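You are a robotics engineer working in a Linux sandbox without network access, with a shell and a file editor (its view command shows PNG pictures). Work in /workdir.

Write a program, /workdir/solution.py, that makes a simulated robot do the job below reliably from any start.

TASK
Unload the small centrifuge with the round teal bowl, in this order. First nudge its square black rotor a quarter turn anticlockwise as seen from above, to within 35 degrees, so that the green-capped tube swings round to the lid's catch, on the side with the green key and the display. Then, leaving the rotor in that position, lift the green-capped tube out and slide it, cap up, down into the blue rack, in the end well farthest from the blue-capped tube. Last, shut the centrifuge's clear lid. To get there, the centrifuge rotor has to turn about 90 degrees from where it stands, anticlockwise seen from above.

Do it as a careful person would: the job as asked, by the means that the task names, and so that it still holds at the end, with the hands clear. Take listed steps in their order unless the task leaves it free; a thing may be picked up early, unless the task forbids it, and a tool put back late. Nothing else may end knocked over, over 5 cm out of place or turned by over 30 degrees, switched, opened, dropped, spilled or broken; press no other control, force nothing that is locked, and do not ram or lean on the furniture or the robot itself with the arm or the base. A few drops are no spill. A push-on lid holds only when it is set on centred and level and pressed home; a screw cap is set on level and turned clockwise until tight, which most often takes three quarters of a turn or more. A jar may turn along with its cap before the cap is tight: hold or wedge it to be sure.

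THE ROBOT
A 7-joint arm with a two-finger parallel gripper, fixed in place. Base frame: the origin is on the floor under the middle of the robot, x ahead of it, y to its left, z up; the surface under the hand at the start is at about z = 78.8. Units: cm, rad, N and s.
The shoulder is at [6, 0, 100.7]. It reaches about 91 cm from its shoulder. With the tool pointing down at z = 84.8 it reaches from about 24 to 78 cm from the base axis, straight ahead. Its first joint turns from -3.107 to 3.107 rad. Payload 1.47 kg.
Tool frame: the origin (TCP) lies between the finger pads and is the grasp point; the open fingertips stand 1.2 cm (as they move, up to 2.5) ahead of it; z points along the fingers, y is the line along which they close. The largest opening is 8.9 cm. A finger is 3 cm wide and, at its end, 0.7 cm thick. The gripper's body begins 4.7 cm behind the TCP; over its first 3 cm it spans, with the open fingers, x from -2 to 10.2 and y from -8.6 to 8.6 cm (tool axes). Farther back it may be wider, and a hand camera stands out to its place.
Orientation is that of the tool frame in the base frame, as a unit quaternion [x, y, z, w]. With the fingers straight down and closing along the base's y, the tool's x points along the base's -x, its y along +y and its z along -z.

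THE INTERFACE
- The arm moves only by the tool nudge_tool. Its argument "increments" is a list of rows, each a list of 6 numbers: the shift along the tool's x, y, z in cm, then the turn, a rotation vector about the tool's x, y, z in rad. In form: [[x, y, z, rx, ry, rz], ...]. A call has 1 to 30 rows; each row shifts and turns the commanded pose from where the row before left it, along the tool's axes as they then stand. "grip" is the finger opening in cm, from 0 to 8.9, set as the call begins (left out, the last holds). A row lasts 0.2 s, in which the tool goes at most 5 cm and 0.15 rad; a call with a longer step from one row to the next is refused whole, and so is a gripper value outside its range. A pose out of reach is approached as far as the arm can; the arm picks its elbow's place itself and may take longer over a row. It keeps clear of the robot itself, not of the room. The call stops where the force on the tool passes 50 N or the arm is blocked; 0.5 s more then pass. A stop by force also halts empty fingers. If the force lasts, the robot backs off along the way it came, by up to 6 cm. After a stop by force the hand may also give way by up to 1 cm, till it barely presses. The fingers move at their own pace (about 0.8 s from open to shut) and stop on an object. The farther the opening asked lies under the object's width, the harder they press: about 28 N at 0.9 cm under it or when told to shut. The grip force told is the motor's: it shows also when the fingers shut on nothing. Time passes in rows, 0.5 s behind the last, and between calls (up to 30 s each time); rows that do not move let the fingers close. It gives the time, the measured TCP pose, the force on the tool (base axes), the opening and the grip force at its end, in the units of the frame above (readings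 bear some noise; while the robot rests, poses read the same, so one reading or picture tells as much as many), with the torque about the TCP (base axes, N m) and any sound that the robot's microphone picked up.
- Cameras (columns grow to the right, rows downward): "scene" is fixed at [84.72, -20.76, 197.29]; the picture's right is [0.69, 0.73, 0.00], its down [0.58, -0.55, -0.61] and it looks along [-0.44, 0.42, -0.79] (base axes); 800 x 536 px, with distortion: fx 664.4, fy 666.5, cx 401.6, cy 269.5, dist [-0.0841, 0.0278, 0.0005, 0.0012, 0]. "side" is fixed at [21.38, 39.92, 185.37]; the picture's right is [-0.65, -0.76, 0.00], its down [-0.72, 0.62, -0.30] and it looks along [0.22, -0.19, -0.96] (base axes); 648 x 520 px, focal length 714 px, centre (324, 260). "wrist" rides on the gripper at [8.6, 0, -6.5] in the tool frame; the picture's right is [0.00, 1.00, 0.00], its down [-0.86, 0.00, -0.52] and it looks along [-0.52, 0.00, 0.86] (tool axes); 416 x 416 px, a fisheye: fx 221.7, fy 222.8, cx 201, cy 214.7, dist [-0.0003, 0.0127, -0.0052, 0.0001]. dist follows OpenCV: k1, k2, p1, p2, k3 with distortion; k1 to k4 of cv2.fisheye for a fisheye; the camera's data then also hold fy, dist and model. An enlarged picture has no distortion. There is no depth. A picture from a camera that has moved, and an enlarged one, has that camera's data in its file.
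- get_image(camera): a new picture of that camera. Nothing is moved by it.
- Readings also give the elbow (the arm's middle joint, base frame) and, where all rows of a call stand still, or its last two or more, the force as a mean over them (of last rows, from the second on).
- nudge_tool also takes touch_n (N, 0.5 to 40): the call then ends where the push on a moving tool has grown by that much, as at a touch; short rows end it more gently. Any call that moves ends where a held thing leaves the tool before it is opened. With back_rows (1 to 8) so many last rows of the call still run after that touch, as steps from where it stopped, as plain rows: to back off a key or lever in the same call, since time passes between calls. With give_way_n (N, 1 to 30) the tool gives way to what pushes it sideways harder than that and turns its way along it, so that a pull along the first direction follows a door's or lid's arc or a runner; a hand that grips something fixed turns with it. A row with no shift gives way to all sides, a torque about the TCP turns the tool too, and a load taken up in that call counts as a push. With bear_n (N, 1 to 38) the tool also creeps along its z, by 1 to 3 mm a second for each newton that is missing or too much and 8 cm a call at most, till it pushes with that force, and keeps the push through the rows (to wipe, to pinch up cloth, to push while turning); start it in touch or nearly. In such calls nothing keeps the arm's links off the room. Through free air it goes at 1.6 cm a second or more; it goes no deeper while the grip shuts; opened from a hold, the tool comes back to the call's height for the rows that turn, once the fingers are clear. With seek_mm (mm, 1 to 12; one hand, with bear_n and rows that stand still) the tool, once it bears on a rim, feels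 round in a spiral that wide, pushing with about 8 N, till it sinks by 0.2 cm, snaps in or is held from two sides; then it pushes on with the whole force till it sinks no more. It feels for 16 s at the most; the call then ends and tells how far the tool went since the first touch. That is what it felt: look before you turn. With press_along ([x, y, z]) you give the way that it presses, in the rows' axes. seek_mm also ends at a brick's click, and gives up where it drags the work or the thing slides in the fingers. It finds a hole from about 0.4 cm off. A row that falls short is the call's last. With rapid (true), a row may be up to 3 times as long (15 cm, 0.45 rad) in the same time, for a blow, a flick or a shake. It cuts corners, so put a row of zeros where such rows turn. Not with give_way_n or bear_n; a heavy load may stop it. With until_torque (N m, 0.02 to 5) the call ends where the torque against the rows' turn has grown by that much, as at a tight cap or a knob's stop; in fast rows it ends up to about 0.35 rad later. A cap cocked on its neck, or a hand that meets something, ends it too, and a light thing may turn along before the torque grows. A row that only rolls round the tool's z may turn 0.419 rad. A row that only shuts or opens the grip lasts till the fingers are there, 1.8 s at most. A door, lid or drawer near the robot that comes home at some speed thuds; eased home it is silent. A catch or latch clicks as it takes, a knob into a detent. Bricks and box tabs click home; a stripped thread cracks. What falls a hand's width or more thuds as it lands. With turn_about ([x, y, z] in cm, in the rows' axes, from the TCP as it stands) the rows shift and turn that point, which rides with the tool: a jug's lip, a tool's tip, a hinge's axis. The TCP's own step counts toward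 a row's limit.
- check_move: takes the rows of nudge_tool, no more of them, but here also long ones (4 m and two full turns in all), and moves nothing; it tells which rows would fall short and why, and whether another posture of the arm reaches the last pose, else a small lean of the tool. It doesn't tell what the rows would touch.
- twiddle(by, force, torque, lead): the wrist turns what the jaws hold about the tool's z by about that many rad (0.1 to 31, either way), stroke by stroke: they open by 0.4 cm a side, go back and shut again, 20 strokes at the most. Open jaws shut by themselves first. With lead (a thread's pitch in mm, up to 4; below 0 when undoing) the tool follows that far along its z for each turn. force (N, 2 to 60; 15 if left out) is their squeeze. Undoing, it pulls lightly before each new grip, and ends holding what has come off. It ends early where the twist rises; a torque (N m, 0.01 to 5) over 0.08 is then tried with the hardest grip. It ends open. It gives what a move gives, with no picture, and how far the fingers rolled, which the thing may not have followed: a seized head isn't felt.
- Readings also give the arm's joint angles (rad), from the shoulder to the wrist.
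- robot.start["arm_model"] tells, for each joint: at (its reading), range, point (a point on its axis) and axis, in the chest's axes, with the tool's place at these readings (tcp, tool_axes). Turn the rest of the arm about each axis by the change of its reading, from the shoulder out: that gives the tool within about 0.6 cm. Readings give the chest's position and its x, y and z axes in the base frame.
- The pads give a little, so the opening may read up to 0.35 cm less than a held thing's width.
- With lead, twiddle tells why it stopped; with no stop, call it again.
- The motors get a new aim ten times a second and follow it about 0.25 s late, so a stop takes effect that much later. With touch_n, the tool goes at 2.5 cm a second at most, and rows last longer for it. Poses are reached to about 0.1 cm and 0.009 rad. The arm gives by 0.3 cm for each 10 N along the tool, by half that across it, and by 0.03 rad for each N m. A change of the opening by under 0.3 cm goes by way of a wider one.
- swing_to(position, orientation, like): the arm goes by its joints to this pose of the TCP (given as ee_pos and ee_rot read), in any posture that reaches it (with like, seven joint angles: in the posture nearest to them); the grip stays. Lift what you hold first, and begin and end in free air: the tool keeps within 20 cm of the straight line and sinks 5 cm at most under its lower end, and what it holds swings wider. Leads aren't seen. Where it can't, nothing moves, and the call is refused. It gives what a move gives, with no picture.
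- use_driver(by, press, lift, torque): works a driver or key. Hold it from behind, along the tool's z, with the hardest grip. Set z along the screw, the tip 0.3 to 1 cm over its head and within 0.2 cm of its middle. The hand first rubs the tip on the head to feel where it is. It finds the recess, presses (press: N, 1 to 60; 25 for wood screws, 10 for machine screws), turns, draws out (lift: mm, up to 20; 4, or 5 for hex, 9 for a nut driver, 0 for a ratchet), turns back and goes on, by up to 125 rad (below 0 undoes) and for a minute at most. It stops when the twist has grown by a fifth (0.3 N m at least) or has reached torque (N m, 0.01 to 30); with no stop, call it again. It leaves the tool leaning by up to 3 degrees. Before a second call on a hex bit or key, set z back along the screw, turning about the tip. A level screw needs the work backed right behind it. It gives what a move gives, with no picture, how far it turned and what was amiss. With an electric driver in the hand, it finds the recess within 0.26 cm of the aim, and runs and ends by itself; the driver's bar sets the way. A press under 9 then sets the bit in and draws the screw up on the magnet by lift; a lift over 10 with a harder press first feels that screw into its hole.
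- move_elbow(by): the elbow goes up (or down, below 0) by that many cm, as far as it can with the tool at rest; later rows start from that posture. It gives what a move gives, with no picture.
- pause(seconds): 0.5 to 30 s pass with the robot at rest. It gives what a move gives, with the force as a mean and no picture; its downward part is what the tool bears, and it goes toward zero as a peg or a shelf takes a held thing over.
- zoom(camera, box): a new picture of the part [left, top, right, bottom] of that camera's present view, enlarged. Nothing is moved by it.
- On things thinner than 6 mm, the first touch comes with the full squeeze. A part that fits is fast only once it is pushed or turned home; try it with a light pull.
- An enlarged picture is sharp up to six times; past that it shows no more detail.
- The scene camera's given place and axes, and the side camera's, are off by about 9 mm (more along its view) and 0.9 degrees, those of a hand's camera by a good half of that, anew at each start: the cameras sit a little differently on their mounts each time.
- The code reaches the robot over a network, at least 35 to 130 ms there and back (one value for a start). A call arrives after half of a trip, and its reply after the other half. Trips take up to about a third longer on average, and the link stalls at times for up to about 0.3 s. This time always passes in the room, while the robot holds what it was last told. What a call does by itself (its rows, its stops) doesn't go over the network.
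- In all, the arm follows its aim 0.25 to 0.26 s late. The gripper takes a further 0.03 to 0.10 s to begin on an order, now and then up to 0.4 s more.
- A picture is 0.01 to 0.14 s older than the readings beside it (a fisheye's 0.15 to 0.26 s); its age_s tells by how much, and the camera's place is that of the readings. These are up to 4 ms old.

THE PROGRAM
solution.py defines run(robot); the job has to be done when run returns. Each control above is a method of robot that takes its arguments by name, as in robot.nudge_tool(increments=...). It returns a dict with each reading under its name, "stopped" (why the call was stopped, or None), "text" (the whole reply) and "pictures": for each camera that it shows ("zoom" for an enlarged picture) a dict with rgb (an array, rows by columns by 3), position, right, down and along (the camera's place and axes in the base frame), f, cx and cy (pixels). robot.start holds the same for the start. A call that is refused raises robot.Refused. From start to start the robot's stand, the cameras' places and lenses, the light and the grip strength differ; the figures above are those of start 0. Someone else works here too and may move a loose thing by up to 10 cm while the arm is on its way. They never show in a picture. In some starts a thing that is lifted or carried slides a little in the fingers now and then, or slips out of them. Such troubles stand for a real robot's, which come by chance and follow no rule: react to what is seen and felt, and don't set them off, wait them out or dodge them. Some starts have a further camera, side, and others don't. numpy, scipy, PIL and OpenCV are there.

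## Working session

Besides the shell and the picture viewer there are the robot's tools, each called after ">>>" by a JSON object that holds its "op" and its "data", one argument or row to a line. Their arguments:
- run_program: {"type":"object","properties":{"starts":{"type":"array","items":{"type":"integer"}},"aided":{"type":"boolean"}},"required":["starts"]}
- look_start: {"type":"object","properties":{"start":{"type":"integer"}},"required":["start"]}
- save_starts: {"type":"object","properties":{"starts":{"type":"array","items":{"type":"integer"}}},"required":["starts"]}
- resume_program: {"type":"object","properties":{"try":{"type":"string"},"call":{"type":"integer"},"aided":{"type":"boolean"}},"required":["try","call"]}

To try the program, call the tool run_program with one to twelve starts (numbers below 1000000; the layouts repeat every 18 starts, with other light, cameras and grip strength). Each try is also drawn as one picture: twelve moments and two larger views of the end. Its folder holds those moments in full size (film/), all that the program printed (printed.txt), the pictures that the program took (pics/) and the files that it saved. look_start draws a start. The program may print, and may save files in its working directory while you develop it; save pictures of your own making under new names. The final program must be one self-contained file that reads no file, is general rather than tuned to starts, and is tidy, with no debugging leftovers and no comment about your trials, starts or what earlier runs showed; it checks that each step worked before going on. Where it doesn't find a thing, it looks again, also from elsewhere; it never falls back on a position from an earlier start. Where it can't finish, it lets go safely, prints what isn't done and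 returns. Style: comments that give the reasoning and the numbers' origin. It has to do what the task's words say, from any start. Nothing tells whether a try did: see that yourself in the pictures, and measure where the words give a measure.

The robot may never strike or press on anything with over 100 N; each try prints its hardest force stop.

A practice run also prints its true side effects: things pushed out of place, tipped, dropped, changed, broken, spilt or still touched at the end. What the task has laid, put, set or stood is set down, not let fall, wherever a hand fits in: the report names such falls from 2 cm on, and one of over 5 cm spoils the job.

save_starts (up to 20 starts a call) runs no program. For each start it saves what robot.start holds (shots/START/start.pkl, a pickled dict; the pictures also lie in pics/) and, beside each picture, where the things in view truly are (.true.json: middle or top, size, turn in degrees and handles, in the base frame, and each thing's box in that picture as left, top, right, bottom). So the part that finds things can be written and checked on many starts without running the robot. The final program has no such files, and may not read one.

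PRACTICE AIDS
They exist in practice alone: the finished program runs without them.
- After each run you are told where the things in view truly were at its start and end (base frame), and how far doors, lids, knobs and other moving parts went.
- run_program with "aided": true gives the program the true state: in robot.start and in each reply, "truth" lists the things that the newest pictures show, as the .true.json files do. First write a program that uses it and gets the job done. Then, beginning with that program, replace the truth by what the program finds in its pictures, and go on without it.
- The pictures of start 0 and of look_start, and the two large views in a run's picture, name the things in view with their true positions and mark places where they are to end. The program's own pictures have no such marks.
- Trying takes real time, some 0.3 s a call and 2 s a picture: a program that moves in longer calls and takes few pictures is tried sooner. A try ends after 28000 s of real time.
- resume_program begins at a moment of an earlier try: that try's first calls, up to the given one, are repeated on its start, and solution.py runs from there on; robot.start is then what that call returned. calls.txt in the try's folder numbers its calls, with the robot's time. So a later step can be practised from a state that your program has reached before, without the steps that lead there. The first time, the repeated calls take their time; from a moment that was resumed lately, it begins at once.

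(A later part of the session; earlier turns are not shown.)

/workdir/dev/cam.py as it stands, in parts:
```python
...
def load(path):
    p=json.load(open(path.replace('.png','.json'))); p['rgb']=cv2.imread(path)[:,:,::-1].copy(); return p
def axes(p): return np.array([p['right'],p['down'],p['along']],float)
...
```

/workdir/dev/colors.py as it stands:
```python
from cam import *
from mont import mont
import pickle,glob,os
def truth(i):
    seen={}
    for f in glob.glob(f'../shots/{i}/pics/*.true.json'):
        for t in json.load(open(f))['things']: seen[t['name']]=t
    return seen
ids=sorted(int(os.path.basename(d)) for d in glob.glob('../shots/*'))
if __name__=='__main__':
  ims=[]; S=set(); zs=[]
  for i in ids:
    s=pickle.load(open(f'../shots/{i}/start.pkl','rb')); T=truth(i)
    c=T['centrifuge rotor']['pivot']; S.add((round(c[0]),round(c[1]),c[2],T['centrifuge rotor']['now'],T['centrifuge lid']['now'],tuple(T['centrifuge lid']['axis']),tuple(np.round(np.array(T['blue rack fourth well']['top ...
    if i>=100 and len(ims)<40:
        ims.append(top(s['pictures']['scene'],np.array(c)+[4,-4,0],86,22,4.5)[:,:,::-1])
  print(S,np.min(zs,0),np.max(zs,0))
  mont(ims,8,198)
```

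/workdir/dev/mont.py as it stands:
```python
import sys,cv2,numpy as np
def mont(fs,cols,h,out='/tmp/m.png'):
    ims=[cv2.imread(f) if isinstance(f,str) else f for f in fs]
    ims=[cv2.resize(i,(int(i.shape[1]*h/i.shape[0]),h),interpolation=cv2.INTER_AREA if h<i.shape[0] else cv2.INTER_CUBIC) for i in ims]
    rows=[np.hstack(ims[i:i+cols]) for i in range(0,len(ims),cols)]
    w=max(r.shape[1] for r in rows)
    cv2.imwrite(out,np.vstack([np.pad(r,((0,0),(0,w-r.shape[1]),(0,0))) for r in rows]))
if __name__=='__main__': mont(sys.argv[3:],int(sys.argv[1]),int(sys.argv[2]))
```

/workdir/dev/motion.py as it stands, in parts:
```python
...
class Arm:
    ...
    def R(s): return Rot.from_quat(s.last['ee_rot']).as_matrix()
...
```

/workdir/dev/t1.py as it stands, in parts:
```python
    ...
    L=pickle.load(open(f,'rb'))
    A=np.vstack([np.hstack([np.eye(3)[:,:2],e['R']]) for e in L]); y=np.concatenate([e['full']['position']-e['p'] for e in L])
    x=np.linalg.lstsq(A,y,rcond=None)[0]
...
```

```bash
cd /workdir/dev; cat > p1_vision.py <<'EOF'
"""Unload the mini centrifuge: turn the rotor, move the green-capped tube to the rack, shut the lid.

The fixed cameras tell roughly where things are. Everything that is touched is then measured
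with the wrist camera, whose mounting error is fitted from the same measurements.
Units are cm, rad and N; places are in the base frame unless a comment says otherwise.
"""
from collections import namedtuple

import cv2
import numpy as np
from scipy.optimize import least_squares
from scipy.spatial.transform import Rotation

deg = np.radians
UP = np.array([0.0, 0.0, 1.0])

# From the robot's description.
BENCH = 78.8
SHOULDER = np.array([6.0, 0.0, 100.7])
CAMERA_OUT = 8.6        # the wrist camera's distance from the tool's axis
TIP = 2.5               # nearly shut fingers end this far ahead of the TCP

# Sizes of the things, measured in enlarged pictures and by touch.
ROTOR_TOP = 8.85        # over the bench
ROTOR_WELL_ORBIT = 3.0
ROTOR_WELL_R = 0.9
RIM_OVER_ROTOR = 3.95
RIM_INNER_R, RIM_OUTER_R = 6.1, 6.6
CAP_OVER_ROTOR = 2.25   # the top of a seated tube's cap
HINGE_BACK, HINGE_OVER_ROTOR = 7.3, 4.15
TAB_REACH = 14.5        # from the hinge to the middle of the lid's tab
RACK_TOP = 3.2          # over the bench
RACK_PITCH = 2.6
RACK_WELL_R = 0.87
RACK_WELL_DEPTH = 2.8
CAP_R, CAP_LENGTH = 0.95, 1.2
TUBE_R = 0.78
TUBE_LENGTH = 5.8       # from the top of the cap to the foot

# Hue bands (degrees) after white balance: the bowl shows 195, the rack 213, the caps 226 and 135.
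TEAL, RACK_BLUE, CAP_BLUE, GREEN = (184, 204), (205, 220), (220, 240), (105, 162)


class Trouble(Exception):
    """A step didn't work and can't be mended where it was noticed."""


# ---------------------------------------------------------------- geometry

def polar(radius, angle, z=0.0):
    return np.array([radius * np.cos(angle), radius * np.sin(angle), z])


def bearing(vector):
    return np.arctan2(vector[1], vector[0])


def wrap(angle):
    return (angle + np.pi) % (2 * np.pi) - np.pi


def unit(vector):
    return vector / np.linalg.norm(vector, axis=-1, keepdims=True)


def level_distance(a, b):
    return np.linalg.norm((a - b)[:2])


def at_height(point, z):
    return np.array([point[0], point[1], z])


def turn(rotation_vector):
    return Rotation.from_rotvec(rotation_vector).as_matrix()


def pointing_down(heading):
    """Tool axes with the fingers down and the camera's side (the tool's x) towards heading."""
    x = polar(1, heading)
    return np.column_stack([x, np.cross(-UP, x), -UP])


# ---------------------------------------------------------------- pictures

def white_gain(rgb):
    """The colour cast of a whole picture: the room is mostly grey, so its median tint."""
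    pixels = rgb.reshape(-1, 3)[::7].astype(np.float32)
    pixels = pixels[(pixels.mean(1) > 50) & (pixels.max(1) < 245)]
    if len(pixels) < 100:
        return np.ones(3, np.float32)
    return np.median(pixels / pixels.mean(1, keepdims=True), axis=0)


def hsv(rgb):
    flat = cv2.cvtColor(np.float32(rgb).reshape(-1, 1, 3), cv2.COLOR_RGB2HSV)
    return np.moveaxis(flat.reshape(rgb.shape), -1, 0)


def painted(rgb, band, least_saturation=0.27):
    hue, saturation, value = hsv(rgb)
    return (hue > band[0]) & (hue < band[1]) & (saturation > least_saturation) & (value > 0.07)


def brightness(rgb):
    """Logarithmic, so that a black well in the dark rotor stands out as much as one in the rack."""
    return np.log(rgb.mean(-1) + 0.05)


def blobs(mask, least=1):
    """The pixel lists (column, row) of a mask's connected parts, largest first."""
    count, labels, stats, _ = cv2.connectedComponentsWithStats(mask.astype(np.uint8))
    order = sorted(range(1, count), key=lambda i: -stats[i, cv2.CC_STAT_AREA])
    return [np.argwhere(labels == i)[:, ::-1].astype(np.float32)
            for i in order if stats[i, cv2.CC_STAT_AREA] >= least]


class View:
    """A white-balanced picture with its lens and the pose of its camera."""

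    def __init__(self, picture, gain, origin=None, axes=None):
        self.rgb = np.float32(picture["rgb"] / gain / 255)
        self.origin = np.array(picture["position"], float) if origin is None else origin
        self.axes = np.array([picture[k] for k in ("right", "down", "along")], float) if axes is None else axes
        self.focal = np.array([picture["f"], picture.get("fy", picture["f"])])
        self.middle = np.array([picture["cx"], picture["cy"]])
        self.fisheye = picture.get("model") == "fisheye"
        self.dist = np.array(picture.get("dist", np.zeros(5)), float)

    def project(self, points):
        x, y, z = np.moveaxis((points - self.origin) @ self.axes.T, -1, 0)
        if self.fisheye:
            off_axis = np.hypot(x, y) + 1e-9
            angle = np.arctan2(off_axis, z)
            scale = angle * np.polyval([*self.dist[::-1], 1], angle ** 2) / off_axis
            u, v = x * scale, y * scale
        else:
            k1, k2, p1, p2, k3 = self.dist
            u, v = x / np.maximum(z, 1e-3), y / np.maximum(z, 1e-3)
            r2 = u * u + v * v
            scale = np.polyval([k3, k2, k1, 1], r2)
            u, v = (u * scale + 2 * p1 * u * v + p2 * (r2 + 2 * u * u),
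                    v * scale + 2 * p2 * u * v + p1 * (r2 + 2 * v * v))
        return np.stack([u, v], -1) * self.focal + self.middle

    def rays(self, pixels):
        flat = ((np.asarray(pixels, float) - self.middle) / self.focal).reshape(-1, 1, 2)
        undistort = cv2.fisheye.undistortPoints if self.fisheye else cv2.undistortPoints
        flat = undistort(flat, np.eye(3), self.dist).reshape(-1, 2)
        rays = unit(np.column_stack([flat, np.ones(len(flat))]) @ self.axes)
        return rays.reshape(*np.shape(pixels)[:-1], 3)

    def on_level(self, pixels, z):
        rays = self.rays(pixels)
        return self.origin + rays * (z - self.origin[2]) / np.minimum(rays[..., 2:], -1e-3)

    def pixels_per_cm(self, point):
        return self.focal[0] / np.linalg.norm(point - self.origin)

    def sample(self, points):
        """The colours at a grid of points; black outside the picture."""
        pixels = np.float32(np.clip(self.project(points), -1e4, 1e4))
        return cv2.remap(self.rgb, pixels[..., 0], pixels[..., 1], cv2.INTER_LINEAR)

    def patch(self, centre, half, scale, plane=np.eye(3)):
        """Resamples a square of the plane through centre (level, unless axes are given)."""
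        steps = np.arange(-round(half * scale), round(half * scale) + 1) / scale
        points = centre + steps[None, :, None] * plane[:, 0] + steps[:, None, None] * plane[:, 1]
        return self.sample(points), points


def find_circle(view, guess, radius, reach, feature=brightness, plane=np.eye(3)):
    """Finds, within reach of guess, a circle across which feature rises outwards.

    Gives its centre and a score: about the share of the outline that shows such an edge. The
    gradients are capped, so that a bright numeral or a glint counts no more than a faint edge.
    """
    scale = min(view.pixels_per_cm(guess) * 1.3, 30.0)
    size = int(np.ceil(radius * scale)) + 3
    rgb, points = view.patch(guess, reach + (size + 1) / scale, scale, plane)
    image = cv2.GaussianBlur(np.float32(feature(rgb)), (0, 0), 1.0)
    gy, gx = np.gradient(image)
    cap = np.hypot(np.hypot(gx, gy), 0.06)
    y, x = np.mgrid[-size:size + 1, -size:size + 1].astype(np.float32)
    r = np.hypot(x, y) + 1e-6
    ring = np.exp(-0.5 * (r - radius * scale) ** 2)
    ring /= ring.sum()
    score = sum(cv2.matchTemplate(np.float32(g / cap), np.float32(ring * d / r), cv2.TM_CCORR)
                for g, d in ((gx, x), (gy, y)))
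    inner = score[1:-1, 1:-1]
    row, column = np.add(np.unravel_index(inner.argmax(), inner.shape), 1)
    centre = points[row + size, column + size].copy()
    for axis, (a, b, c) in enumerate((score[row, column - 1:column + 2], score[row - 1:row + 2, column])):
        centre += plane[:, axis] * np.clip((c - a) / max(4 * b - 2 * a - 2 * c, 1e-9), -1, 1) / scale
    return centre, float(score[row, column])


# ---------------------------------------------------------------- finding things

def spot(view, band, z, area, near=None):
    """The middles of patches of one colour that are within the arm's reach and of about this area.

    The outline's area is taken square to the line of sight: for compact things it then changes
    by less than a factor of two with the direction they are seen from.
    """
    mask = cv2.morphologyEx(painted(view.rgb, band).astype(np.uint8), cv2.MORPH_CLOSE, np.ones((3, 3)))
    found = []
    for pixels in blobs(mask, 30):
        hull = cv2.convexHull(pixels)
        moments = cv2.moments(hull)
        if moments["m00"] < 1:
            continue
        middle = view.on_level(np.array([moments["m10"], moments["m01"]]) / moments["m00"], z)
        ratio = moments["m00"] / view.pixels_per_cm(middle) ** 2 / area
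        if 0.45 < ratio < 2.0 and 25 < level_distance(middle, SHOULDER) < 75:
            found.append((abs(np.log(ratio)) + (0 if near is None else level_distance(middle, near) / 20), middle))
    return [middle for _, middle in sorted(found, key=lambda item: item[0])]


def spot_bowl(view, near=None):
    return spot(view, TEAL, BENCH + 9, 165, near)


def spot_rack(view, near=None):
    return spot(view, RACK_BLUE, BENCH + 2, 58, near)


def find_rim(view, guess, reach):
    """The centre of the bowl's rim, whose top is lighter than all that shows inside it."""
    centre, score = find_circle(view, guess, RIM_INNER_R, reach)
    ring = centre + np.array([[polar((RIM_INNER_R + RIM_OUTER_R) / 2, a) for a in deg(np.arange(0, 360, 5))]])
    return centre if score > 0.25 and painted(view.sample(ring), TEAL, 0.15).mean() > 0.5 else None


def find_front(view, rim):
    """The direction of the catch: a white block, 2 cm wide, that shows just inside the rim."""
    angles = deg(np.arange(360))
    ring = rim + np.array([[polar(r, a, -0.15) for a in angles] for r in (5.8, 5.9, 6.0)])
    whiteness = view.sample(ring).min(-1).mean(0)
    white = whiteness > (np.median(whiteness) + whiteness.max()) / 2
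    share = sum(np.roll(white, k) for k in range(-11, 12))
    best = angles[share.argmax()]
    if share.max() < 10 or whiteness.max() < 1.8 * np.median(whiteness):
        return None
    offsets = wrap(angles - best)
    return best + offsets[white & (abs(offsets) < deg(16))].mean()


def find_rotor_wells(view, hub):
    """The rotor's turn (modulo a quarter) and its empty wells, as (number of quarters, centre)."""
    angles = deg(np.arange(0, 90, 2))
    around = deg(np.arange(0, 360, 20))
    spokes = np.array([polar(1, a) for a in around])
    centres = np.array([hub + polar(ROTOR_WELL_ORBIT, a + k * np.pi / 2) for a in angles for k in range(4)])
    inside, outside = (brightness(view.sample(centres[:, None] + r * spokes)) for r in (0.55, 1.25))
    contrast = np.clip(outside - inside, -0.5, 0.5).mean(1).reshape(-1, 4)
    angle = angles[np.sort(contrast, axis=1)[:, 1:].sum(1).argmax()]
    wells = []
    for k in range(4):
        centre, score = find_circle(view, hub + polar(ROTOR_WELL_ORBIT, angle + k * np.pi / 2), ROTOR_WELL_R, 0.5)
        if score > 0.6:
            wells.append((k, centre))
    return angle, wells


def find_cap(view, guess, reach, band=GREEN):
    """The middle of the largest patch of a cap's colour and size near guess, at guess's height."""
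    scale = 12
    rgb, points = view.patch(guess, reach + 1.5, scale)
    for pixels in blobs(painted(rgb, band, 0.35), 1.2 * scale ** 2):
        middle = points[0, 0] + np.append(pixels.mean(0) / scale, 0)
        if len(pixels) < 8 * scale ** 2 and level_distance(middle, guess) < reach:
            return middle
    return None


def outline_rack(view, guess):
    """From the rack's blue outline: its end well and the direction from there to the blue cap."""
    scale = 8
    rgb, points = view.patch(guess, 18, scale)
    mask = painted(rgb, (RACK_BLUE[0], CAP_BLUE[1]), 0.4).astype(np.uint8)
    for pixels in blobs(cv2.morphologyEx(mask, cv2.MORPH_CLOSE, np.ones((5, 5))), 25 * scale ** 2):
        middle, (width, height), angle = cv2.minAreaRect(pixels / scale)
        if not (9 < max(width, height) < 16 and 4 < min(width, height) < 8.5):
            continue
        middle = points[0, 0] + np.append(middle, 0)
        cap = find_cap(view, middle + 2.4 * UP, 6.5, CAP_BLUE)
        if cap is None:
            continue
        along = polar(1, deg(angle + (0 if width > height else 90)))
        along *= np.sign(along @ (cap - middle))
        return middle - 1.5 * RACK_PITCH * along, bearing(along)
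    return None


def find_rack_wells(view, end_well, direction, reach):
    """The empty wells, as (place in the row counted from the end well, centre)."""
    wells = []
    for k in range(3):
        centre, score = find_circle(view, end_well + polar(k * RACK_PITCH, direction), RACK_WELL_R, reach)
        if score > 0.6:
            wells.append((k, centre))
    return wells
EOF
cat > t2.py <<'EOF'
from p1_vision import *
from colors import truth,ids
import pickle,glob,sys
np.set_printoptions(precision=2,suppress=True,linewidth=170)
E={}
for i in ids:
    s=pickle.load(open(f'../shots/{i}/start.pkl','rb')); c=np.array(truth(i)['centrifuge rotor']['pivot'])
    for cam,p in s['pictures'].items():
        v=View(p,white_gain(p['rgb']))
        for n,f,P in (('bowl',spot_bowl,c),('rack',spot_rack,c+[15.55,-15.55,0])):
            r=f(v); e=level_distance(r[0],P) if r else -1
            E.setdefault((n,cam),[]).append(e)
            if cam!='wrist' and (e<0 or e>4 or len(r)>1): print(i,cam,n,e,len(r))
for k,v in E.items(): v=np.array(v); print(k,(v<0).sum(),(v>5).sum(),np.percentile(v[v>=0],[50,90,100]))
for f in sorted(glob.glob('../runs/008*/log.pkl'))[:3]:
    L={e['tag']:e for e in pickle.load(open(f,'rb'))}
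    T={t['name']:t for t in L['c1']['truth']}; c=np.array(T['centrifuge rotor']['pivot']); print(f,c)
    g=white_gain(L['c1']['full']['rgb'])
    for tag in ('c1','c2','c3','c4','l1'):
        full,z=View(L[tag]['full'],g),View(L[tag]['zoom'],g)
        r0=find_rim(full,at_height(c,91.6)+[3,-2,0],8); r=find_rim(z,r0,0.8)
        a,w=find_rotor_wells(z,r-UP*RIM_OVER_ROTOR); cap=find_cap(z,at_height(r,89.5),4.2)
        print(tag,r0-c,r-c,'%.2f'%find_circle(z,r,6.1,.3)[1],np.degrees(find_front(z,r) or 0).round(1),np.degrees(a).round(),[(k,round(float(find_circle(z,p,.9,.3)[1]),2),round(float(level_distance(p,r)),2)) for k,p in w],None if cap is None else cap-r)
    for tag in ('r1','r2','r3'):
        full,z=View(L[tag]['full'],g),View(L[tag]['zoom'],g)
        o=outline_rack(full,at_height(c,82)+[12,-12,0])
        w=find_rack_wells(z,*o,1.1)
        print(tag,o[0]-c,np.degrees(o[1]).round(),[(k,round(float(find_circle(z,p,.87,.3)[1]),2),(p-c)[:2]) for k,p in w])
EOF
python3 t2.py
```

```text
223 scene bowl 4.112826571225712 1
233 scene bowl 5.1318049157024275 1
233 scene rack 4.363566086301508 1
('bowl', 'scene') 0 1 [1.53 2.58 5.13]
('rack', 'scene') 0 0 [1.4  2.28 4.36]
('bowl', 'wrist') 0 0 [0.77 1.39 1.95]
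('rack', 'wrist') 0 0 [0.86 1.54 2.47]
('bowl', 'side') 0 0 [0.86 1.6  2.6 ]
('rack', 'side') 0 0 [0.69 1.66 2.25]
../runs/008_start1/log.pkl [37.5 44.6 84.8]
c1 [ 0.14 -0.75  6.8 ] [ 0.22 -0.74  6.8 ] 0.86 225.5 42.0 [(0, 0.96, 2.98), (2, 0.97, 2.99), (3, 0.96, 3.04)] [-2.12  2.08 -2.1 ]
c2 [ 0.25 -0.15  6.8 ] [ 0.27 -0.09  6.8 ] 0.70 226.5 52.0 [(2, 0.97, 2.51), (3, 0.97, 3.28)] [-1.75  2.34 -2.1 ]
c3 [-0.25 -0.19  6.8 ] [-0.33 -0.25  6.8 ] 0.43 226.0 50.0 [(0, 0.97, 3.11), (2, 0.97, 2.99), (3, 0.96, 3.58)] [-1.75  1.86 -2.1 ]
c4 [ 0.16 -0.15  6.8 ] [ 0.18 -0.16  6.8 ] 0.51 226.0 40.0 [(1, 0.97, 2.96)] [-1.55 -1.91 -2.1 ]
l1 [ 0.25 -0.49  6.8 ] [ 0.31 -0.49  6.8 ] 0.91 224.5 42.0 [(0, 0.97, 2.84), (1, 0.97, 2.71), (2, 0.97, 3.21), (3, 0.97, 3.34)] None
r1 [ 18.66 -18.79  -2.8 ] 135.0 [(0, 0.95, array([ 18.8 , -18.74])), (1, 0.96, array([ 16.9 , -16.89])), (2, 0.95, array([ 15.01, -15.05]))]
r2 [ 18.63 -18.73  -2.8 ] 136.0 [(0, 0.69, array([ 18.85, -18.67])), (1, 0.94, array([ 16.93, -16.81])), (2, 0.95, array([ 15.01, -14.95]))]
r3 [ 18.66 -18.77  -2.8 ] 136.0 [(1, 0.95, array([ 16.95, -16.85])), (2, 0.95, array([ 15.05, -15.01]))]
../runs/008_start2/log.pkl [33.9 41.1 84.8]
c1 [-0.93 -0.32  6.8 ] [-0.66 -0.46  6.8 ] 0.42 222.0 50.0 [(0, 0.95, 3.25), (2, 0.95, 2.72), (3, 0.95, 2.62)] [-2.07  2.53 -2.1 ]Traceback (most recent call last):
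  File "/workdir/dev/t2.py", line 21, in <module>
    r0=find_rim(full,at_height(c,91.6)+[3,-2,0],8); r=find_rim(z,r0,0.8)
                                                      ~~~~~~~~^^^^^^^^^^
  File "/workdir/dev/p1_vision.py", line 230, in find_rim
    centre, score = find_circle(view, guess, RIM_INNER_R, reach)
                    ~~~~~~~~~~~^^^^^^^^^^^^^^^^^^^^^^^^^^^^^^^^^
  File "/workdir/dev/p1_vision.py", line 178, in find_circle
    scale = min(view.pixels_per_cm(guess) * 1.3, 30.0)
                ~~~~~~~~~~~~~~~~~~^^^^^^^
  File "/workdir/dev/p1_vision.py", line 158, in pixels_per_cm
    return self.focal[0] / np.linalg.norm(point - self.origin)
                                          ~~~~~~^~~~~~~~~~~~~
TypeError: unsupported operand type(s) for -: 'NoneType' and 'float'
```

```bash
cd /workdir/dev; python3 - <<'EOF'
s=open('p1_vision.py').read()
a=s.index('def find_circle('); b=s.index('# ---------------------------------------------------------------- finding things')
s=s[:a]+'''def find_circles(view, guess, radius, reach, least, feature=brightness, plane=np.eye(3)):
    """Finds the circles within reach of guess across which feature rises outwards.

    Gives (score, centre) pairs, best first. The score is about the share of the outline that
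    shows such an edge: gradients are capped, so a numeral or a glint counts no more than a faint edge.
    """
    scale = min(view.pixels_per_cm(guess) * 1.3, 30.0)
    size = int(np.ceil(radius * scale)) + 3
    rgb, points = view.patch(guess, reach + (size + 1) / scale, scale, plane)
    gy, gx = np.gradient(cv2.GaussianBlur(np.float32(feature(rgb)), (0, 0), 1.0))
    cap = np.hypot(np.hypot(gx, gy), 0.06)
    y, x = np.mgrid[-size:size + 1, -size:size + 1].astype(np.float32)
    r = np.hypot(x, y) + 1e-6
    ring = np.exp(-0.5 * (r - radius * scale) ** 2)
    ring /= ring.sum()
    score = sum(cv2.matchTemplate(np.float32(g / cap), np.float32(ring * d / r), cv2.TM_CCORR)
                for g, d in ((gx, x), (gy, y)))
    peaks = (score > least) & (score >= cv2.dilate(score, np.ones((size, size), np.uint8)))
    circles = []
    for row, column in np.argwhere(peaks[1:-1, 1:-1]) + 1:
        centre = points[row + size, column + size].copy()
        # A parabola through each pair of neighbours places the peak between the pixels.
        for axis, (a, b, c) in enumerate((score[row, column - 1:column + 2], score[row - 1:row + 2, column])):
            centre += plane[:, axis] * (c - a) / max(4 * b - 2 * a - 2 * c, 1e-9) / scale
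        circles.append((float(score[row, column]), centre))
    return sorted(circles, key=lambda circle: -circle[0])


'''+s[b:]
a=s.index('def find_rim('); b=s.index('def find_front(')
s=s[:a]+'''def find_rim(view, guess, reach):
    """The centre of the bowl's rim, whose top is lighter than all that shows inside it.

    Several heights are tried, because the camera's own height may be off by a centimetre.
    """
    circles = [circle for lift in np.arange(-1.5, 1.6, 0.5)
               for circle in find_circles(view, guess + lift * UP, RIM_INNER_R, reach, 0.3)]
    ring = np.array([[polar((RIM_INNER_R + RIM_OUTER_R) / 2, a) for a in deg(np.arange(0, 360, 5))]])
    for _, centre in sorted(circles, key=lambda circle: -circle[0]):
        if painted(view.sample(centre + ring), TEAL, 0.15).mean() > 0.5:
            return centre
    return None


'''+s[b:]
a=s.index('def find_rotor_wells('); b=s.index('def find_cap(')
s=s[:a]+'''def find_rotor_wells(view, hub):
    """The rotor's empty wells: their centres, and their places in the rotor's own frame."""
    centres = [centre for _, centre in find_circles(view, hub, ROTOR_WELL_R, ROTOR_WELL_ORBIT + 1, 0.7)
               if abs(level_distance(centre, hub) - ROTOR_WELL_ORBIT) < 1][:4]
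    quarters = [round((bearing(centre - hub) - bearing(centres[0] - hub)) / (np.pi / 2)) for centre in centres]
    return np.array(centres), np.array([polar(ROTOR_WELL_ORBIT, k * np.pi / 2) for k in quarters])


'''+s[b:]
a=s.index('def find_rack_wells(')
s=s[:a]+'''def find_rack_wells(view, end_well, direction):
    """The rack's empty wells: their centres, and their places along the row from the end well."""
    row = polar(1, direction)
    centres, places = [], []
    for _, centre in find_circles(view, end_well + RACK_PITCH * row, RACK_WELL_R, RACK_PITCH + 1.2, 0.75):
        k = round((centre - end_well) @ row / RACK_PITCH)
        if 0 <= k <= 2 and level_distance(centre, end_well + k * RACK_PITCH * row) < 1.1:
            centres.append(centre)
            places.append([k * RACK_PITCH, 0, 0])
    return np.array(centres), np.array(places)


def fit_pattern(centres, places):
    """Lays a pattern of wells on their measured centres: its origin, its turn and the worst misfit."""
    seen, known = (points[:, 0] + 1j * points[:, 1] for points in (centres, places))
    angle = np.angle(np.vdot(known - known.mean(), seen - seen.mean()))
    origins = seen - known * np.exp(1j * angle)
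    origin = origins.mean()
    return np.array([origin.real, origin.imag, centres[0, 2]]), angle, abs(origins - origin).max()


class WristMount:
    """Where the wrist camera sits on the tool: as stated, plus an error that is fitted."""

    # A good half of the fixed cameras' 9 mm and 0.9 degrees.
    SPREAD = np.array([0.5] * 3 + [deg(0.5)] * 3)

    def __init__(self, picture, position, rotation):
        stated = View(picture, 1.0)
        self.offset = rotation.T @ (stated.origin - position)
        self.axes = stated.axes @ rotation
        self.error = np.zeros(6)

    def pose(self, position, rotation, error=None):
        error = self.error if error is None else error
        return position + rotation @ (self.offset + error[:3]), self.axes @ turn(error[3:]) @ rotation.T

    def fit(self, sightings, hub, height_spread):
        """Finds the error with which all sightings show the rotor's wells round one hub.

        A sighting holds the tool's pose, the rays to the wells in the camera's axes and the
        wells' places. Gives the hub and the worst misfit.
        """
        def misfits(unknowns):
            out = []
            for position, rotation, rays, places in sightings:
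                origin, axes = self.pose(position, rotation, unknowns[:6])
                rays = rays @ axes
                centres = origin + rays * (unknowns[8] - origin[2]) / rays[:, 2:]
                angle = fit_pattern(centres, places)[1]
                out.append((centres - unknowns[6:] - places @ turn(angle * UP).T)[:, :2].ravel())
            return np.concatenate(out)

        def residuals(unknowns):
            # A well's centre is found to about 0.015 cm.
            return np.concatenate([misfits(unknowns) / 0.015, unknowns[:6] / self.SPREAD,
                                   [(unknowns[8] - hub[2]) / height_spread]])

        best = least_squares(residuals, np.concatenate([self.error, hub]), x_scale=[*self.SPREAD, 1, 1, 1]).x
        self.error = best[:6]
        return best[6:], abs(misfits(best)).max()
'''
open('p1_vision.py','w').write(s)
EOF
cat > t2.py <<'EOF'
from p1_vision import *
import pickle,glob,sys,time
np.set_printoptions(precision=2,suppress=True,linewidth=170)
def prep(f,verbose=True):
    L={e['tag']:e for e in pickle.load(open(f,'rb'))}
    T={t['name']:t for t in L['c1']['truth']}; c=np.array(T['centrifuge rotor']['pivot'])
    g=white_gain(L['c1']['full']['rgb']); e=L['c1']; M=WristMount(e['full'],e['p'],e['R'])
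    V=lambda tag,k: View(L[tag][k],g,*M.pose(L[tag]['p'],L[tag]['R']))
    S=[]; hub=at_height(c,87.65)+[3,-2,0]
    for tag in ('c1','c2','c3'):
        full,z=V(tag,'full'),V(tag,'zoom')
        r=find_rim(full,hub+UP*RIM_OVER_ROTOR,8)
        cs,pl=find_rotor_wells(z,r-UP*RIM_OVER_ROTOR)
        S.append((L[tag]['p'],L[tag]['R'],unit(cs-z.origin)@z.axes.T,pl))
        hub,mis=M.fit(S,at_height(r,87.65),0.03)
    if verbose: print(f[-14:-8],[len(s[3]) for s in S],hub-c,'mis %.3f'%mis,M.error[:3],np.degrees(M.error[3:]))
    return L,V,M,hub,c
if __name__=='__main__':
  for f in sorted(glob.glob('../runs/008*/log.pkl')):
    L,V,M,hub,c=prep(f)
    o=[]
    for tag in ('c1','c2','c3','c4','l1'):
        z=V(tag,'zoom'); cs,pl=find_rotor_wells(z,hub); h,a,m=fit_pattern(cs,pl)
        o.append(f'{tag} {len(cs)} {(h-hub)[:2]} {m:.2f} F{np.degrees(find_front(z,hub+UP*RIM_OVER_ROTOR) or 0):.0f}')
    print('   ',*o); o=[]
    for tag in ('r1','r2','r3'):
        full,z=V(tag,'full'),V(tag,'zoom')
        w=outline_rack(full,at_height(c,82)+[12,-12,0]); cs,pl=find_rack_wells(z,*w); h,a,m=fit_pattern(cs,pl)
        sc=np.linalg.norm(cs[0]-cs[1])/np.linalg.norm(pl[0]-pl[1])
        o.append(f'{tag} {len(cs)} {(h-hub)[:2]} {np.degrees(a):.1f} {m:.2f} {sc:.3f}')
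    print('   ',*o)
EOF
python3 t2.py
```

```text
start1 [3, 3, 3] [ 0.01 -0.    2.85] mis 0.026 [0.24 0.02 0.12] [ 0.56 -0.73 -0.38]
    c1 3 [-0. -0.] 0.03 F226 c2 3 [ 0. -0.] 0.00 F42 c3 3 [-0. -0.] 0.01 F220 c4 3 [0.03 0.04] 0.01 F63 l1 4 [ 0.02 -0.09] 0.02 F224
    r1 3 [ 18.22 -18.35] 135.3 0.02 1.007 r2 2 [ 18.25 -18.35] 135.3 0.01 1.009 r3 2 [ 18.3  -18.35] 135.3 0.01 1.006
start2 [3, 3, 3] [ 0.04 -0.02  2.85] mis 0.025 [-0.35  0.08 -0.59] [ 0.66  0.25 -0.17]
    c1 3 [-0.  0.] 0.03 F224 c2 3 [0. 0.] 0.01 F60 c3 3 [ 0. -0.] 0.01 F220 c4 3 [0.03 0.01] 0.03 F60 l1 4 [-0.04 -0.06] 0.01 F222
    r1 3 [ 18.25 -18.29] 134.8 0.02 1.009 r2 2 [ 18.28 -18.31] 134.7 0.01 1.011 r3 2 [ 18.28 -18.34] 134.8 0.01 1.006
start3 [3, 3, 3] [-0.03  0.03  2.85] mis 0.022 [ 0.51 -0.21 -0.31] [0.12 1.13 0.1 ]
    c1 3 [-0. -0.] 0.02 F224 c2 3 [0. 0.] 0.00 F46 c3 3 [ 0. -0.] 0.01 F220 c4 3 [0.02 0.04] 0.02 F58 l1 4 [ 0.03 -0.06] 0.02 F223
    r1 3 [ 18.24 -18.32] 135.2 0.02 1.004 r2 2 [ 18.27 -18.32] 135.4 0.01 1.007 r3 2 [ 18.21 -18.35] 135.0 0.01 1.007
start4 [3, 3, 3] [-0.02 -0.03  2.85] mis 0.027 [-0.35  0.19 -0.14] [ 0.34 -0.   -0.11]
    c1 3 [-0.  0.] 0.03 F226 c2 3 [0. 0.] 0.01 F58 c3 3 [ 0. -0.] 0.01 F220 c4 3 [0.03 0.02] 0.01 F56 l1 4 [-0.01 -0.02] 0.02 F223
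    r1 3 [ 18.22 -18.32] 134.9 0.02 1.009 r2 2 [ 18.24 -18.31] 134.8 0.01 1.009 r3 2 [ 18.29 -18.27] 135.2 0.01 1.006
start5 [3, 3, 3] [0.09 0.07 2.85] mis 0.025 [0.03 0.28 0.26] [ 0.37  0.05 -0.03]
    c1 3 [-0.  0.] 0.02 F226 c2 3 [0. 0.] 0.01 F40 c3 3 [ 0. -0.] 0.01 F220 c4 3 [-0.01 -0.02] 0.01 F54 l1 4 [-0.09 -0.02] 0.02 F222
    r1 3 [ 18.22 -18.34] 134.6 0.02 1.006 r2 2 [ 18.21 -18.33] 134.7 0.01 1.009 r3 2 [ 18.24 -18.34] 134.8 0.01 1.004
start6 [3, 3, 3] [-0.01  0.04  2.85] mis 0.028 [-0.17  0.01 -0.7 ] [0.22 0.54 0.03]
    c1 3 [-0.    0.01] 0.03 F224 c2 3 [0. 0.] 0.01 F54 c3 3 [ 0. -0.] 0.00 F220 c4 3 [ 0.03 -0.03] 0.02 F58 l1 4 [-0.05  0.02] 0.03 F222
    r1 3 [ 18.23 -18.34] 134.8 0.02 1.007 r2 2 [ 18.22 -18.33] 134.7 0.01 1.007 r3 3 [ 18.25 -18.37] 134.7 0.02 1.006
```

```bash
cd /workdir/dev; cat > t3.py <<'EOF'
from t2 import *
from mont import mont
import p1_vision as pv
fs=sorted(glob.glob('../runs/008*/log.pkl'))
ims=[]
for f in fs[:4]:
    L,V,M,hub,c=prep(f,False)
    best=[]
    for dz in np.arange(3.4,4.5,0.1):
        for r in (5.9,6.0,6.1,6.2):
            o=[find_circles(V(t,'zoom'),hub+UP*dz,r,0.6,0.1) for t in ('c1','c2','c3')]
            if all(o): best.append((round(sum(x[0][0] for x in o),2),round(dz,2),r,[round(level_distance(x[0][1],hub),2) for x in o]))
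    print([(float(a),float(b),r,np.array(d)) for a,b,r,d in sorted(best)[::-1][:2]])
    for tag,cen in (('c2',hub),('r1',hub+[17,-17,-5.55])):
        print(tag,[(r,round(np.mean([x[0] for x in find_circles(V(tag,'zoom'),cen,r,4,0.3)[:3]]),2)) for r in (.8,.83,.86,.89,.92,.95)])
    for tag in ('h1','h2'):
        z=V(tag,'zoom'); p,R=L[tag]['p'],L[tag]['R']
        im=cv2.resize((255*np.clip(z.rgb,0,1)**0.8).astype(np.uint8)[:,:,::-1],None,fx=2,fy=2,interpolation=cv2.INTER_CUBIC)
        grasp=L['h0']['p'][2]; top=grasp-89.9
        for dz,r in ((0,.95),(1.2,.95),(0.0,.68),(5.8,.78),(5.8,.5)):
            P=p+np.array([polar(r,a,top+dz) for a in deg(np.arange(0,360,12))])@R.T
            for u in z.project(P)*2+.5: cv2.circle(im,(int(round(u[0])),int(round(u[1]))),1,(0,0,255),-1)
        if len(ims)<4: ims.append(im[40:700,230:610])
mont(ims,4,660)
EOF
python3 t3.py | sed 's/np.float64//g'
```

```text
[(2.57, 3.5, 6.1, array([0.02, 0.28, 0.24])), (2.42, 3.4, 6.1, array([0.01, 0.21, 0.19]))]
c2 [(0.8, (0.71)), (0.83, (0.86)), (0.86, (0.94)), (0.89, (0.96)), (0.92, (0.94)), (0.95, (0.87))]
r1 [(0.8, (0.9)), (0.83, (0.94)), (0.86, (0.95)), (0.89, (0.92)), (0.92, (0.84)), (0.95, (0.68))]
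[(2.51, 3.5, 6.1, array([0.  , 0.26, 0.22])), (2.41, 3.6, 6.1, array([0.01, 0.31, 0.26]))]
c2 [(0.8, (0.74)), (0.83, (0.87)), (0.86, (0.94)), (0.89, (0.96)), (0.92, (0.94)), (0.95, (0.87))]
r1 [(0.8, (0.92)), (0.83, (0.95)), (0.86, (0.96)), (0.89, (0.93)), (0.92, (0.85)), (0.95, (0.7))]
[(2.54, 3.5, 6.1, array([0.03, 0.28, 0.25])), (2.54, 3.4, 6.1, array([0.02, 0.22, 0.21]))]
c2 [(0.8, (0.89)), (0.83, (0.95)), (0.86, (0.96)), (0.89, (0.95)), (0.92, (0.92)), (0.95, (0.86))]
r1 [(0.8, (0.94)), (0.83, (0.95)), (0.86, (0.95)), (0.89, (0.91)), (0.92, (0.84)), (0.95, (0.71))]
[(2.54, 3.5, 6.1, array([0.01, 0.27, 0.22])), (2.4, 3.8, 6.0, array([0.02, 0.45, 0.37]))]
c2 [(0.8, (0.75)), (0.83, (0.89)), (0.86, (0.95)), (0.89, (0.97)), (0.92, (0.95)), (0.95, (0.87))]
r1 [(0.8, (0.91)), (0.83, (0.95)), (0.86, (0.95)), (0.89, (0.92)), (0.92, (0.84)), (0.95, (0.68))]
```

View /tmp/m.png

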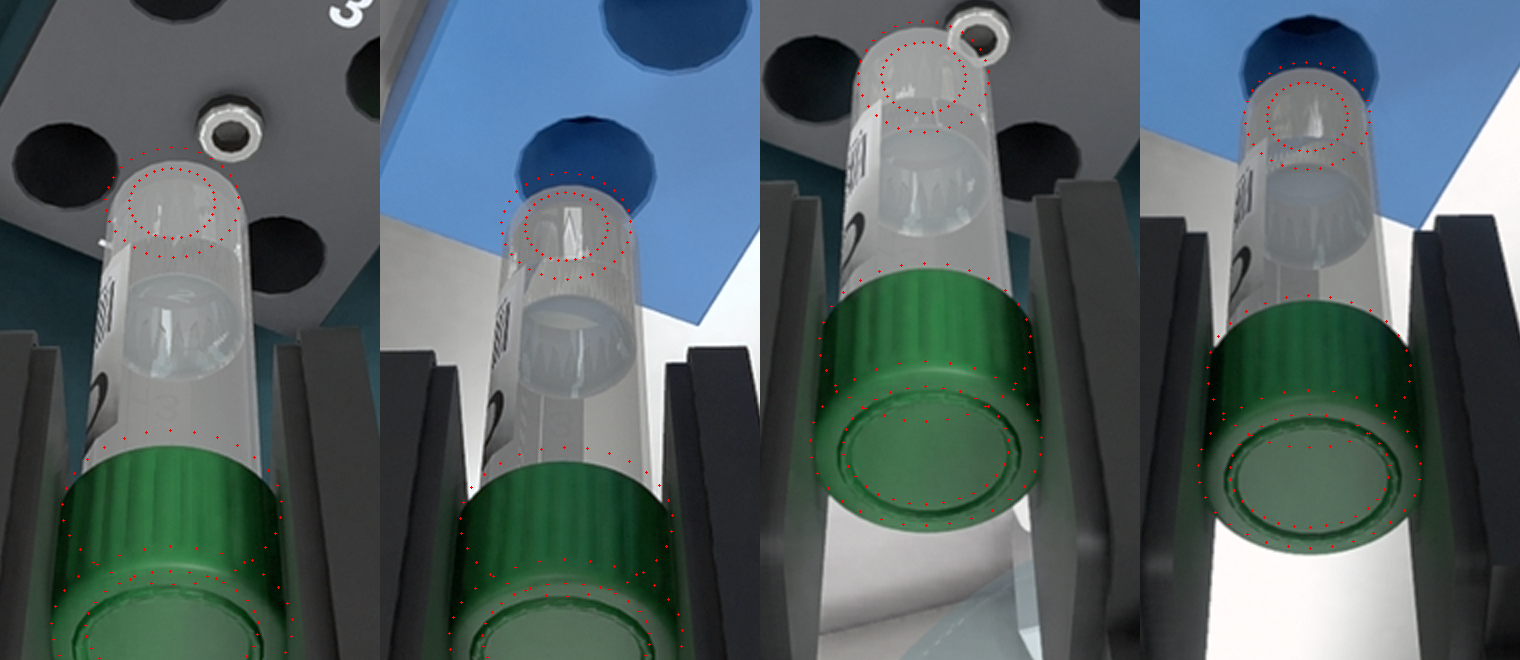

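```bash
cd /workdir/dev; cat > t4.py <<'EOF'
from t2 import *
from mont import mont
fs=sorted(glob.glob('../runs/008*/log.pkl'))
DIRS=np.array([polar(1,a)[:2] for a in deg(np.arange(0,360,10))])
CIRC=np.array([polar(1,a) for a in deg(np.arange(0,360,5))])
def capfit(z,p,R,free=(0,1,2,3),z0=0.6):
    m=cv2.morphologyEx(painted(z.rgb,GREEN,0.25).astype(np.uint8),cv2.MORPH_OPEN,np.ones((5,5)))
    px=blobs(m,500)[0]; h=(px@DIRS.T).max(0)+0.5
    def res(q):
        P=np.vstack([CIRC*r+[0,0,d] for d,r in ((0,.87),(0.08,.95),(1.2,.95))])@turn([0,q[3],0]).T+q[:3]
        return (z.project(p+P@R.T)@DIRS.T).max(0)-h
    r=least_squares(res,[0,0,z0,0],loss='soft_l1',f_scale=0.7)
    return r.x,np.abs(r.fun).mean()
for f in fs:
    L,V,M,hub,c=prep(f,False)
    if f in fs[:2]:
      best=[]
      for dz in np.arange(2.8,3.5,0.1):
        for r in (6.1,6.15,6.2,6.25,6.3):
            o=[find_circles(V(t,'zoom'),hub+UP*dz,r,0.6,0.1) for t in ('c1','c2','c3')]
            if all(o): best.append((round(sum(x[0][0] for x in o),2),round(dz,2),r,[round(level_distance(x[0][1],hub),2) for x in o]))
      print([(float(a),float(b),r,np.array(d)) for a,b,r,d in sorted(best)[::-1][:3]])
    o=[]
    for tag in ('c5','c6','h0','h1','h2'):
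        z=V(tag,'zoom'); p,R=L[tag]['p'],L[tag]['R']; z0=L[tag if tag[0]=='c' else 'h0']['p'][2]-89.9
        q,e=capfit(z,p,R,z0=z0); o.append(f'{tag} {q[:3]-[0,0,z0]} {np.degrees(q[3]):.1f} e{e:.1f}')
    print(*o)
    z=V('h2','zoom'); p,R=L['h2']['p'],L['h2']['R']
    feat=lambda c: -np.log(c[...,0]+0.1)
    print('   foot',[(r,[(round(s,2),(R.T@(x-p))[:2]) for s,x in find_circles(z,p+R@[0,0,z0+5.8],r,.5,.2,feat,R)[:1]]) for r in (.66,.7,.74,.78)])
EOF
python3 t4.py
```

```text
[(2.57, 3.5, 6.1, array([0.02, 0.28, 0.24])), (2.56, 3.4, 6.15, array([0.02, 0.21, 0.19])), (2.56, 3.2, 6.2, array([0.02, 0.08, 0.08]))]
c5 [ 0.41  0.08 -0.46] 0.8 e0.3 c6 [ 0.2   0.02 -0.36] 0.3 e0.4 h0 [ 1.48 -0.02 -1.57] 19.7 e3.1 h1 [ 0.7  -0.01 -0.91] 14.6 e1.7 h2 [ 1.07 -0.05 -1.27] 16.9 e2.7
   foot [(0.66, [(0.37, array([-0.01,  0.07]))]), (0.7, [(0.39, array([-0.06,  0.07]))]), (0.74, [(0.43, array([-0.12,  0.05]))]), (0.78, [(0.49, array([-0.19,  0.05]))])]
[(2.53, 3.4, 6.15, array([0.01, 0.2 , 0.16])), (2.52, 3.2, 6.2, array([0.01, 0.08, 0.07])), (2.51, 3.5, 6.1, array([0.  , 0.26, 0.22]))]
c5 [ 0.24  0.03 -0.52] 1.4 e0.4 c6 [ 0.29 -0.03 -0.42] 1.3 e0.3 h0 [ 1.35 -0.01 -1.72] 21.1 e2.4 h1 [ 0.64 -0.02 -0.95] 17.0 e2.0 h2 [ 1.31  0.03 -1.74] 19.1 e2.6
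   foot [(0.66, [(0.38, array([ 0.08, -0.04]))]), (0.7, [(0.48, array([ 0.02, -0.03]))]), (0.74, [(0.53, array([-0.01, -0.02]))]), (0.78, [(0.5, array([-0.06, -0.02]))])]
c5 [ 0.4   0.01 -0.51] 2.8 e0.5 c6 [ 0.42  0.04 -0.39] 1.4 e0.3 h0 [ 1.58 -0.07 -1.65] 17.3 e2.5 h1 [ 0.67 -0.06 -0.73] 11.4 e2.3 h2 [ 1.22 -0.06 -1.31] 16.6 e2.0
   foot [(0.66, [(0.4, array([0.21, 0.06]))]), (0.7, [(0.44, array([0.16, 0.04]))]), (0.74, [(0.49, array([0.08, 0.05]))]), (0.78, [(0.55, array([0.04, 0.05]))])]
c5 [ 0.28 -0.01 -0.46] 0.4 e0.3 c6 [ 0.48  0.08 -0.36] -0.1 e0.2 h0 [ 1.37 -0.1  -1.48] 13.4 e3.4 h1 [ 0.79 -0.08 -0.83] 13.7 e2.9 h2 [ 1.26 -0.06 -1.41] 19.2 e2.6
   foot [(0.66, [(0.4, array([0.09, 0.01]))]), (0.7, [(0.47, array([0.08, 0.07]))]), (0.74, [(0.5, array([0.04, 0.07]))]), (0.78, [(0.49, array([-0.02,  0.08]))])]
c5 [ 0.36  0.09 -0.5 ] 2.6 e0.4 c6 [ 0.32  0.23 -0.38] 1.8 e0.4 h0 [ 1.36 -0.06 -1.5 ] 9.7 e4.2 h1 [ 0.81  0.01 -0.97] 16.9 e1.4 h2 [ 1.44 -0.01 -1.6 ] 16.2 e2.3
   foot [(0.66, [(0.4, array([0.07, 0.16]))]), (0.7, [(0.42, array([0.02, 0.15]))]), (0.74, [(0.49, array([-0.05,  0.14]))]), (0.78, [(0.56, array([-0.1 ,  0.13]))])]
c5 [ 0.23  0.05 -0.48] 1.6 e0.5 c6 [ 0.37  0.11 -0.4 ] 1.6 e0.4 h0 [ 0.8  -0.12 -1.01] 15.6 e1.6 h1 [ 0.68 -0.04 -0.88] 16.4 e1.4 h2 [ 1.12 -0.04 -1.4 ] 23.8 e2.0
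   foot [(0.66, [(0.39, array([0.14, 0.05]))]), (0.7, [(0.48, array([0.1 , 0.08]))]), (0.74, [(0.53, array([0.07, 0.09]))]), (0.78, [(0.51, array([0.02, 0.09]))])]
```

```bash
cd /workdir/dev; sed -i 's/^RIM_OVER_ROTOR = .*/RIM_OVER_ROTOR = 3.1/; s/^RIM_INNER_R, RIM_OUTER_R = .*/RIM_INNER_R, RIM_OUTER_R = 6.2, 6.7/; s/^RACK_WELL_R = .*/RACK_WELL_R = 0.85/; s/^ROTOR_WELL_R = .*/ROTOR_WELL_R = 0.88/' p1_vision.py; cat > t5.py <<'EOF'
from t2 import *
from mont import mont
fs=sorted(glob.glob('../runs/008*/log.pkl'))
ims=[]
for f in fs[:4]:
    L,V,M,hub,c=prep(f,False)
    # height of the groove: where the views agree
    for grp in (('c1','c2','c3'),('c4','c5','c6')):
        O=[]
        for t in grp:
            z=V(t,'zoom'); g=find_cap(z,hub+UP*1.8,4.2)
            best=max(((s,r,x) for r in np.arange(.66,.82,.02) for s,x in find_circles(z,at_height(g,hub[2]+2.25),r,.8,.1,lambda c:2*np.log(c[...,1]+.05))[:1]),key=lambda k:k[0])
            O.append((z.origin,unit(best[2]-z.origin),best))
        A=sum(np.eye(3)-np.outer(d,d) for o,d,_ in O); b=sum((np.eye(3)-np.outer(d,d))@o for o,d,_ in O); X=np.linalg.solve(A,b)
        print(X-hub,[(round(k[2][0],2),round(float(k[2][1]),2)) for k in O],end=' ')
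    print()
    if len(ims)<10:
      for t in ('c5','c6'):
        ims.append(V(t,'zoom').patch(X,1.25,120,L[t]['R'])[0])
      for t in ('h0','h1','h2'):
        ims.append(V(t,'zoom').patch(L[t]['p']+L[t]['R']@(L['h0']['R'].T@(X-L['h0']['p'])),1.25,120,L[t]['R'])[0])
ims=[(255*np.clip(i*1.3,0,1)).astype(np.uint8)[:,:,::-1].copy() for i in ims]
for i in ims:
    for r in (.7,.95):
        for a in deg(np.arange(0,360,15)): cv2.circle(i,(int(round(150+120*r*np.cos(a))),int(round(150+120*r*np.sin(a)))),1,(0,0,255),-1)
mont(ims,5,301)
EOF
python3 t5.py
```

```text
[-2.14  2.1   2.16] [(0.28, 0.74), (0.65, 0.76), (0.62, 0.76)] [-2.13 -2.27  2.39] [(0.63, 0.76), (0.69, 0.76), (0.73, 0.78)] 
[-2.12  2.13  2.14] [(0.2, 0.74), (0.62, 0.76), (0.56, 0.76)] [-2.19 -2.17  2.35] [(0.63, 0.76), (0.71, 0.76), (0.7, 0.78)] 
[-2.14  2.1   2.15] [(0.13, 0.74), (0.5, 0.76), (0.44, 0.74)] [-2.2  -2.23  2.39] [(0.46, 0.76), (0.7, 0.76), (0.73, 0.78)] 
[-2.13  2.13  2.12] [(0.16, 0.74), (0.63, 0.76), (0.61, 0.76)] [-2.2  -2.17  2.34] [(0.64, 0.76), (0.69, 0.76), (0.72, 0.78)] 
```

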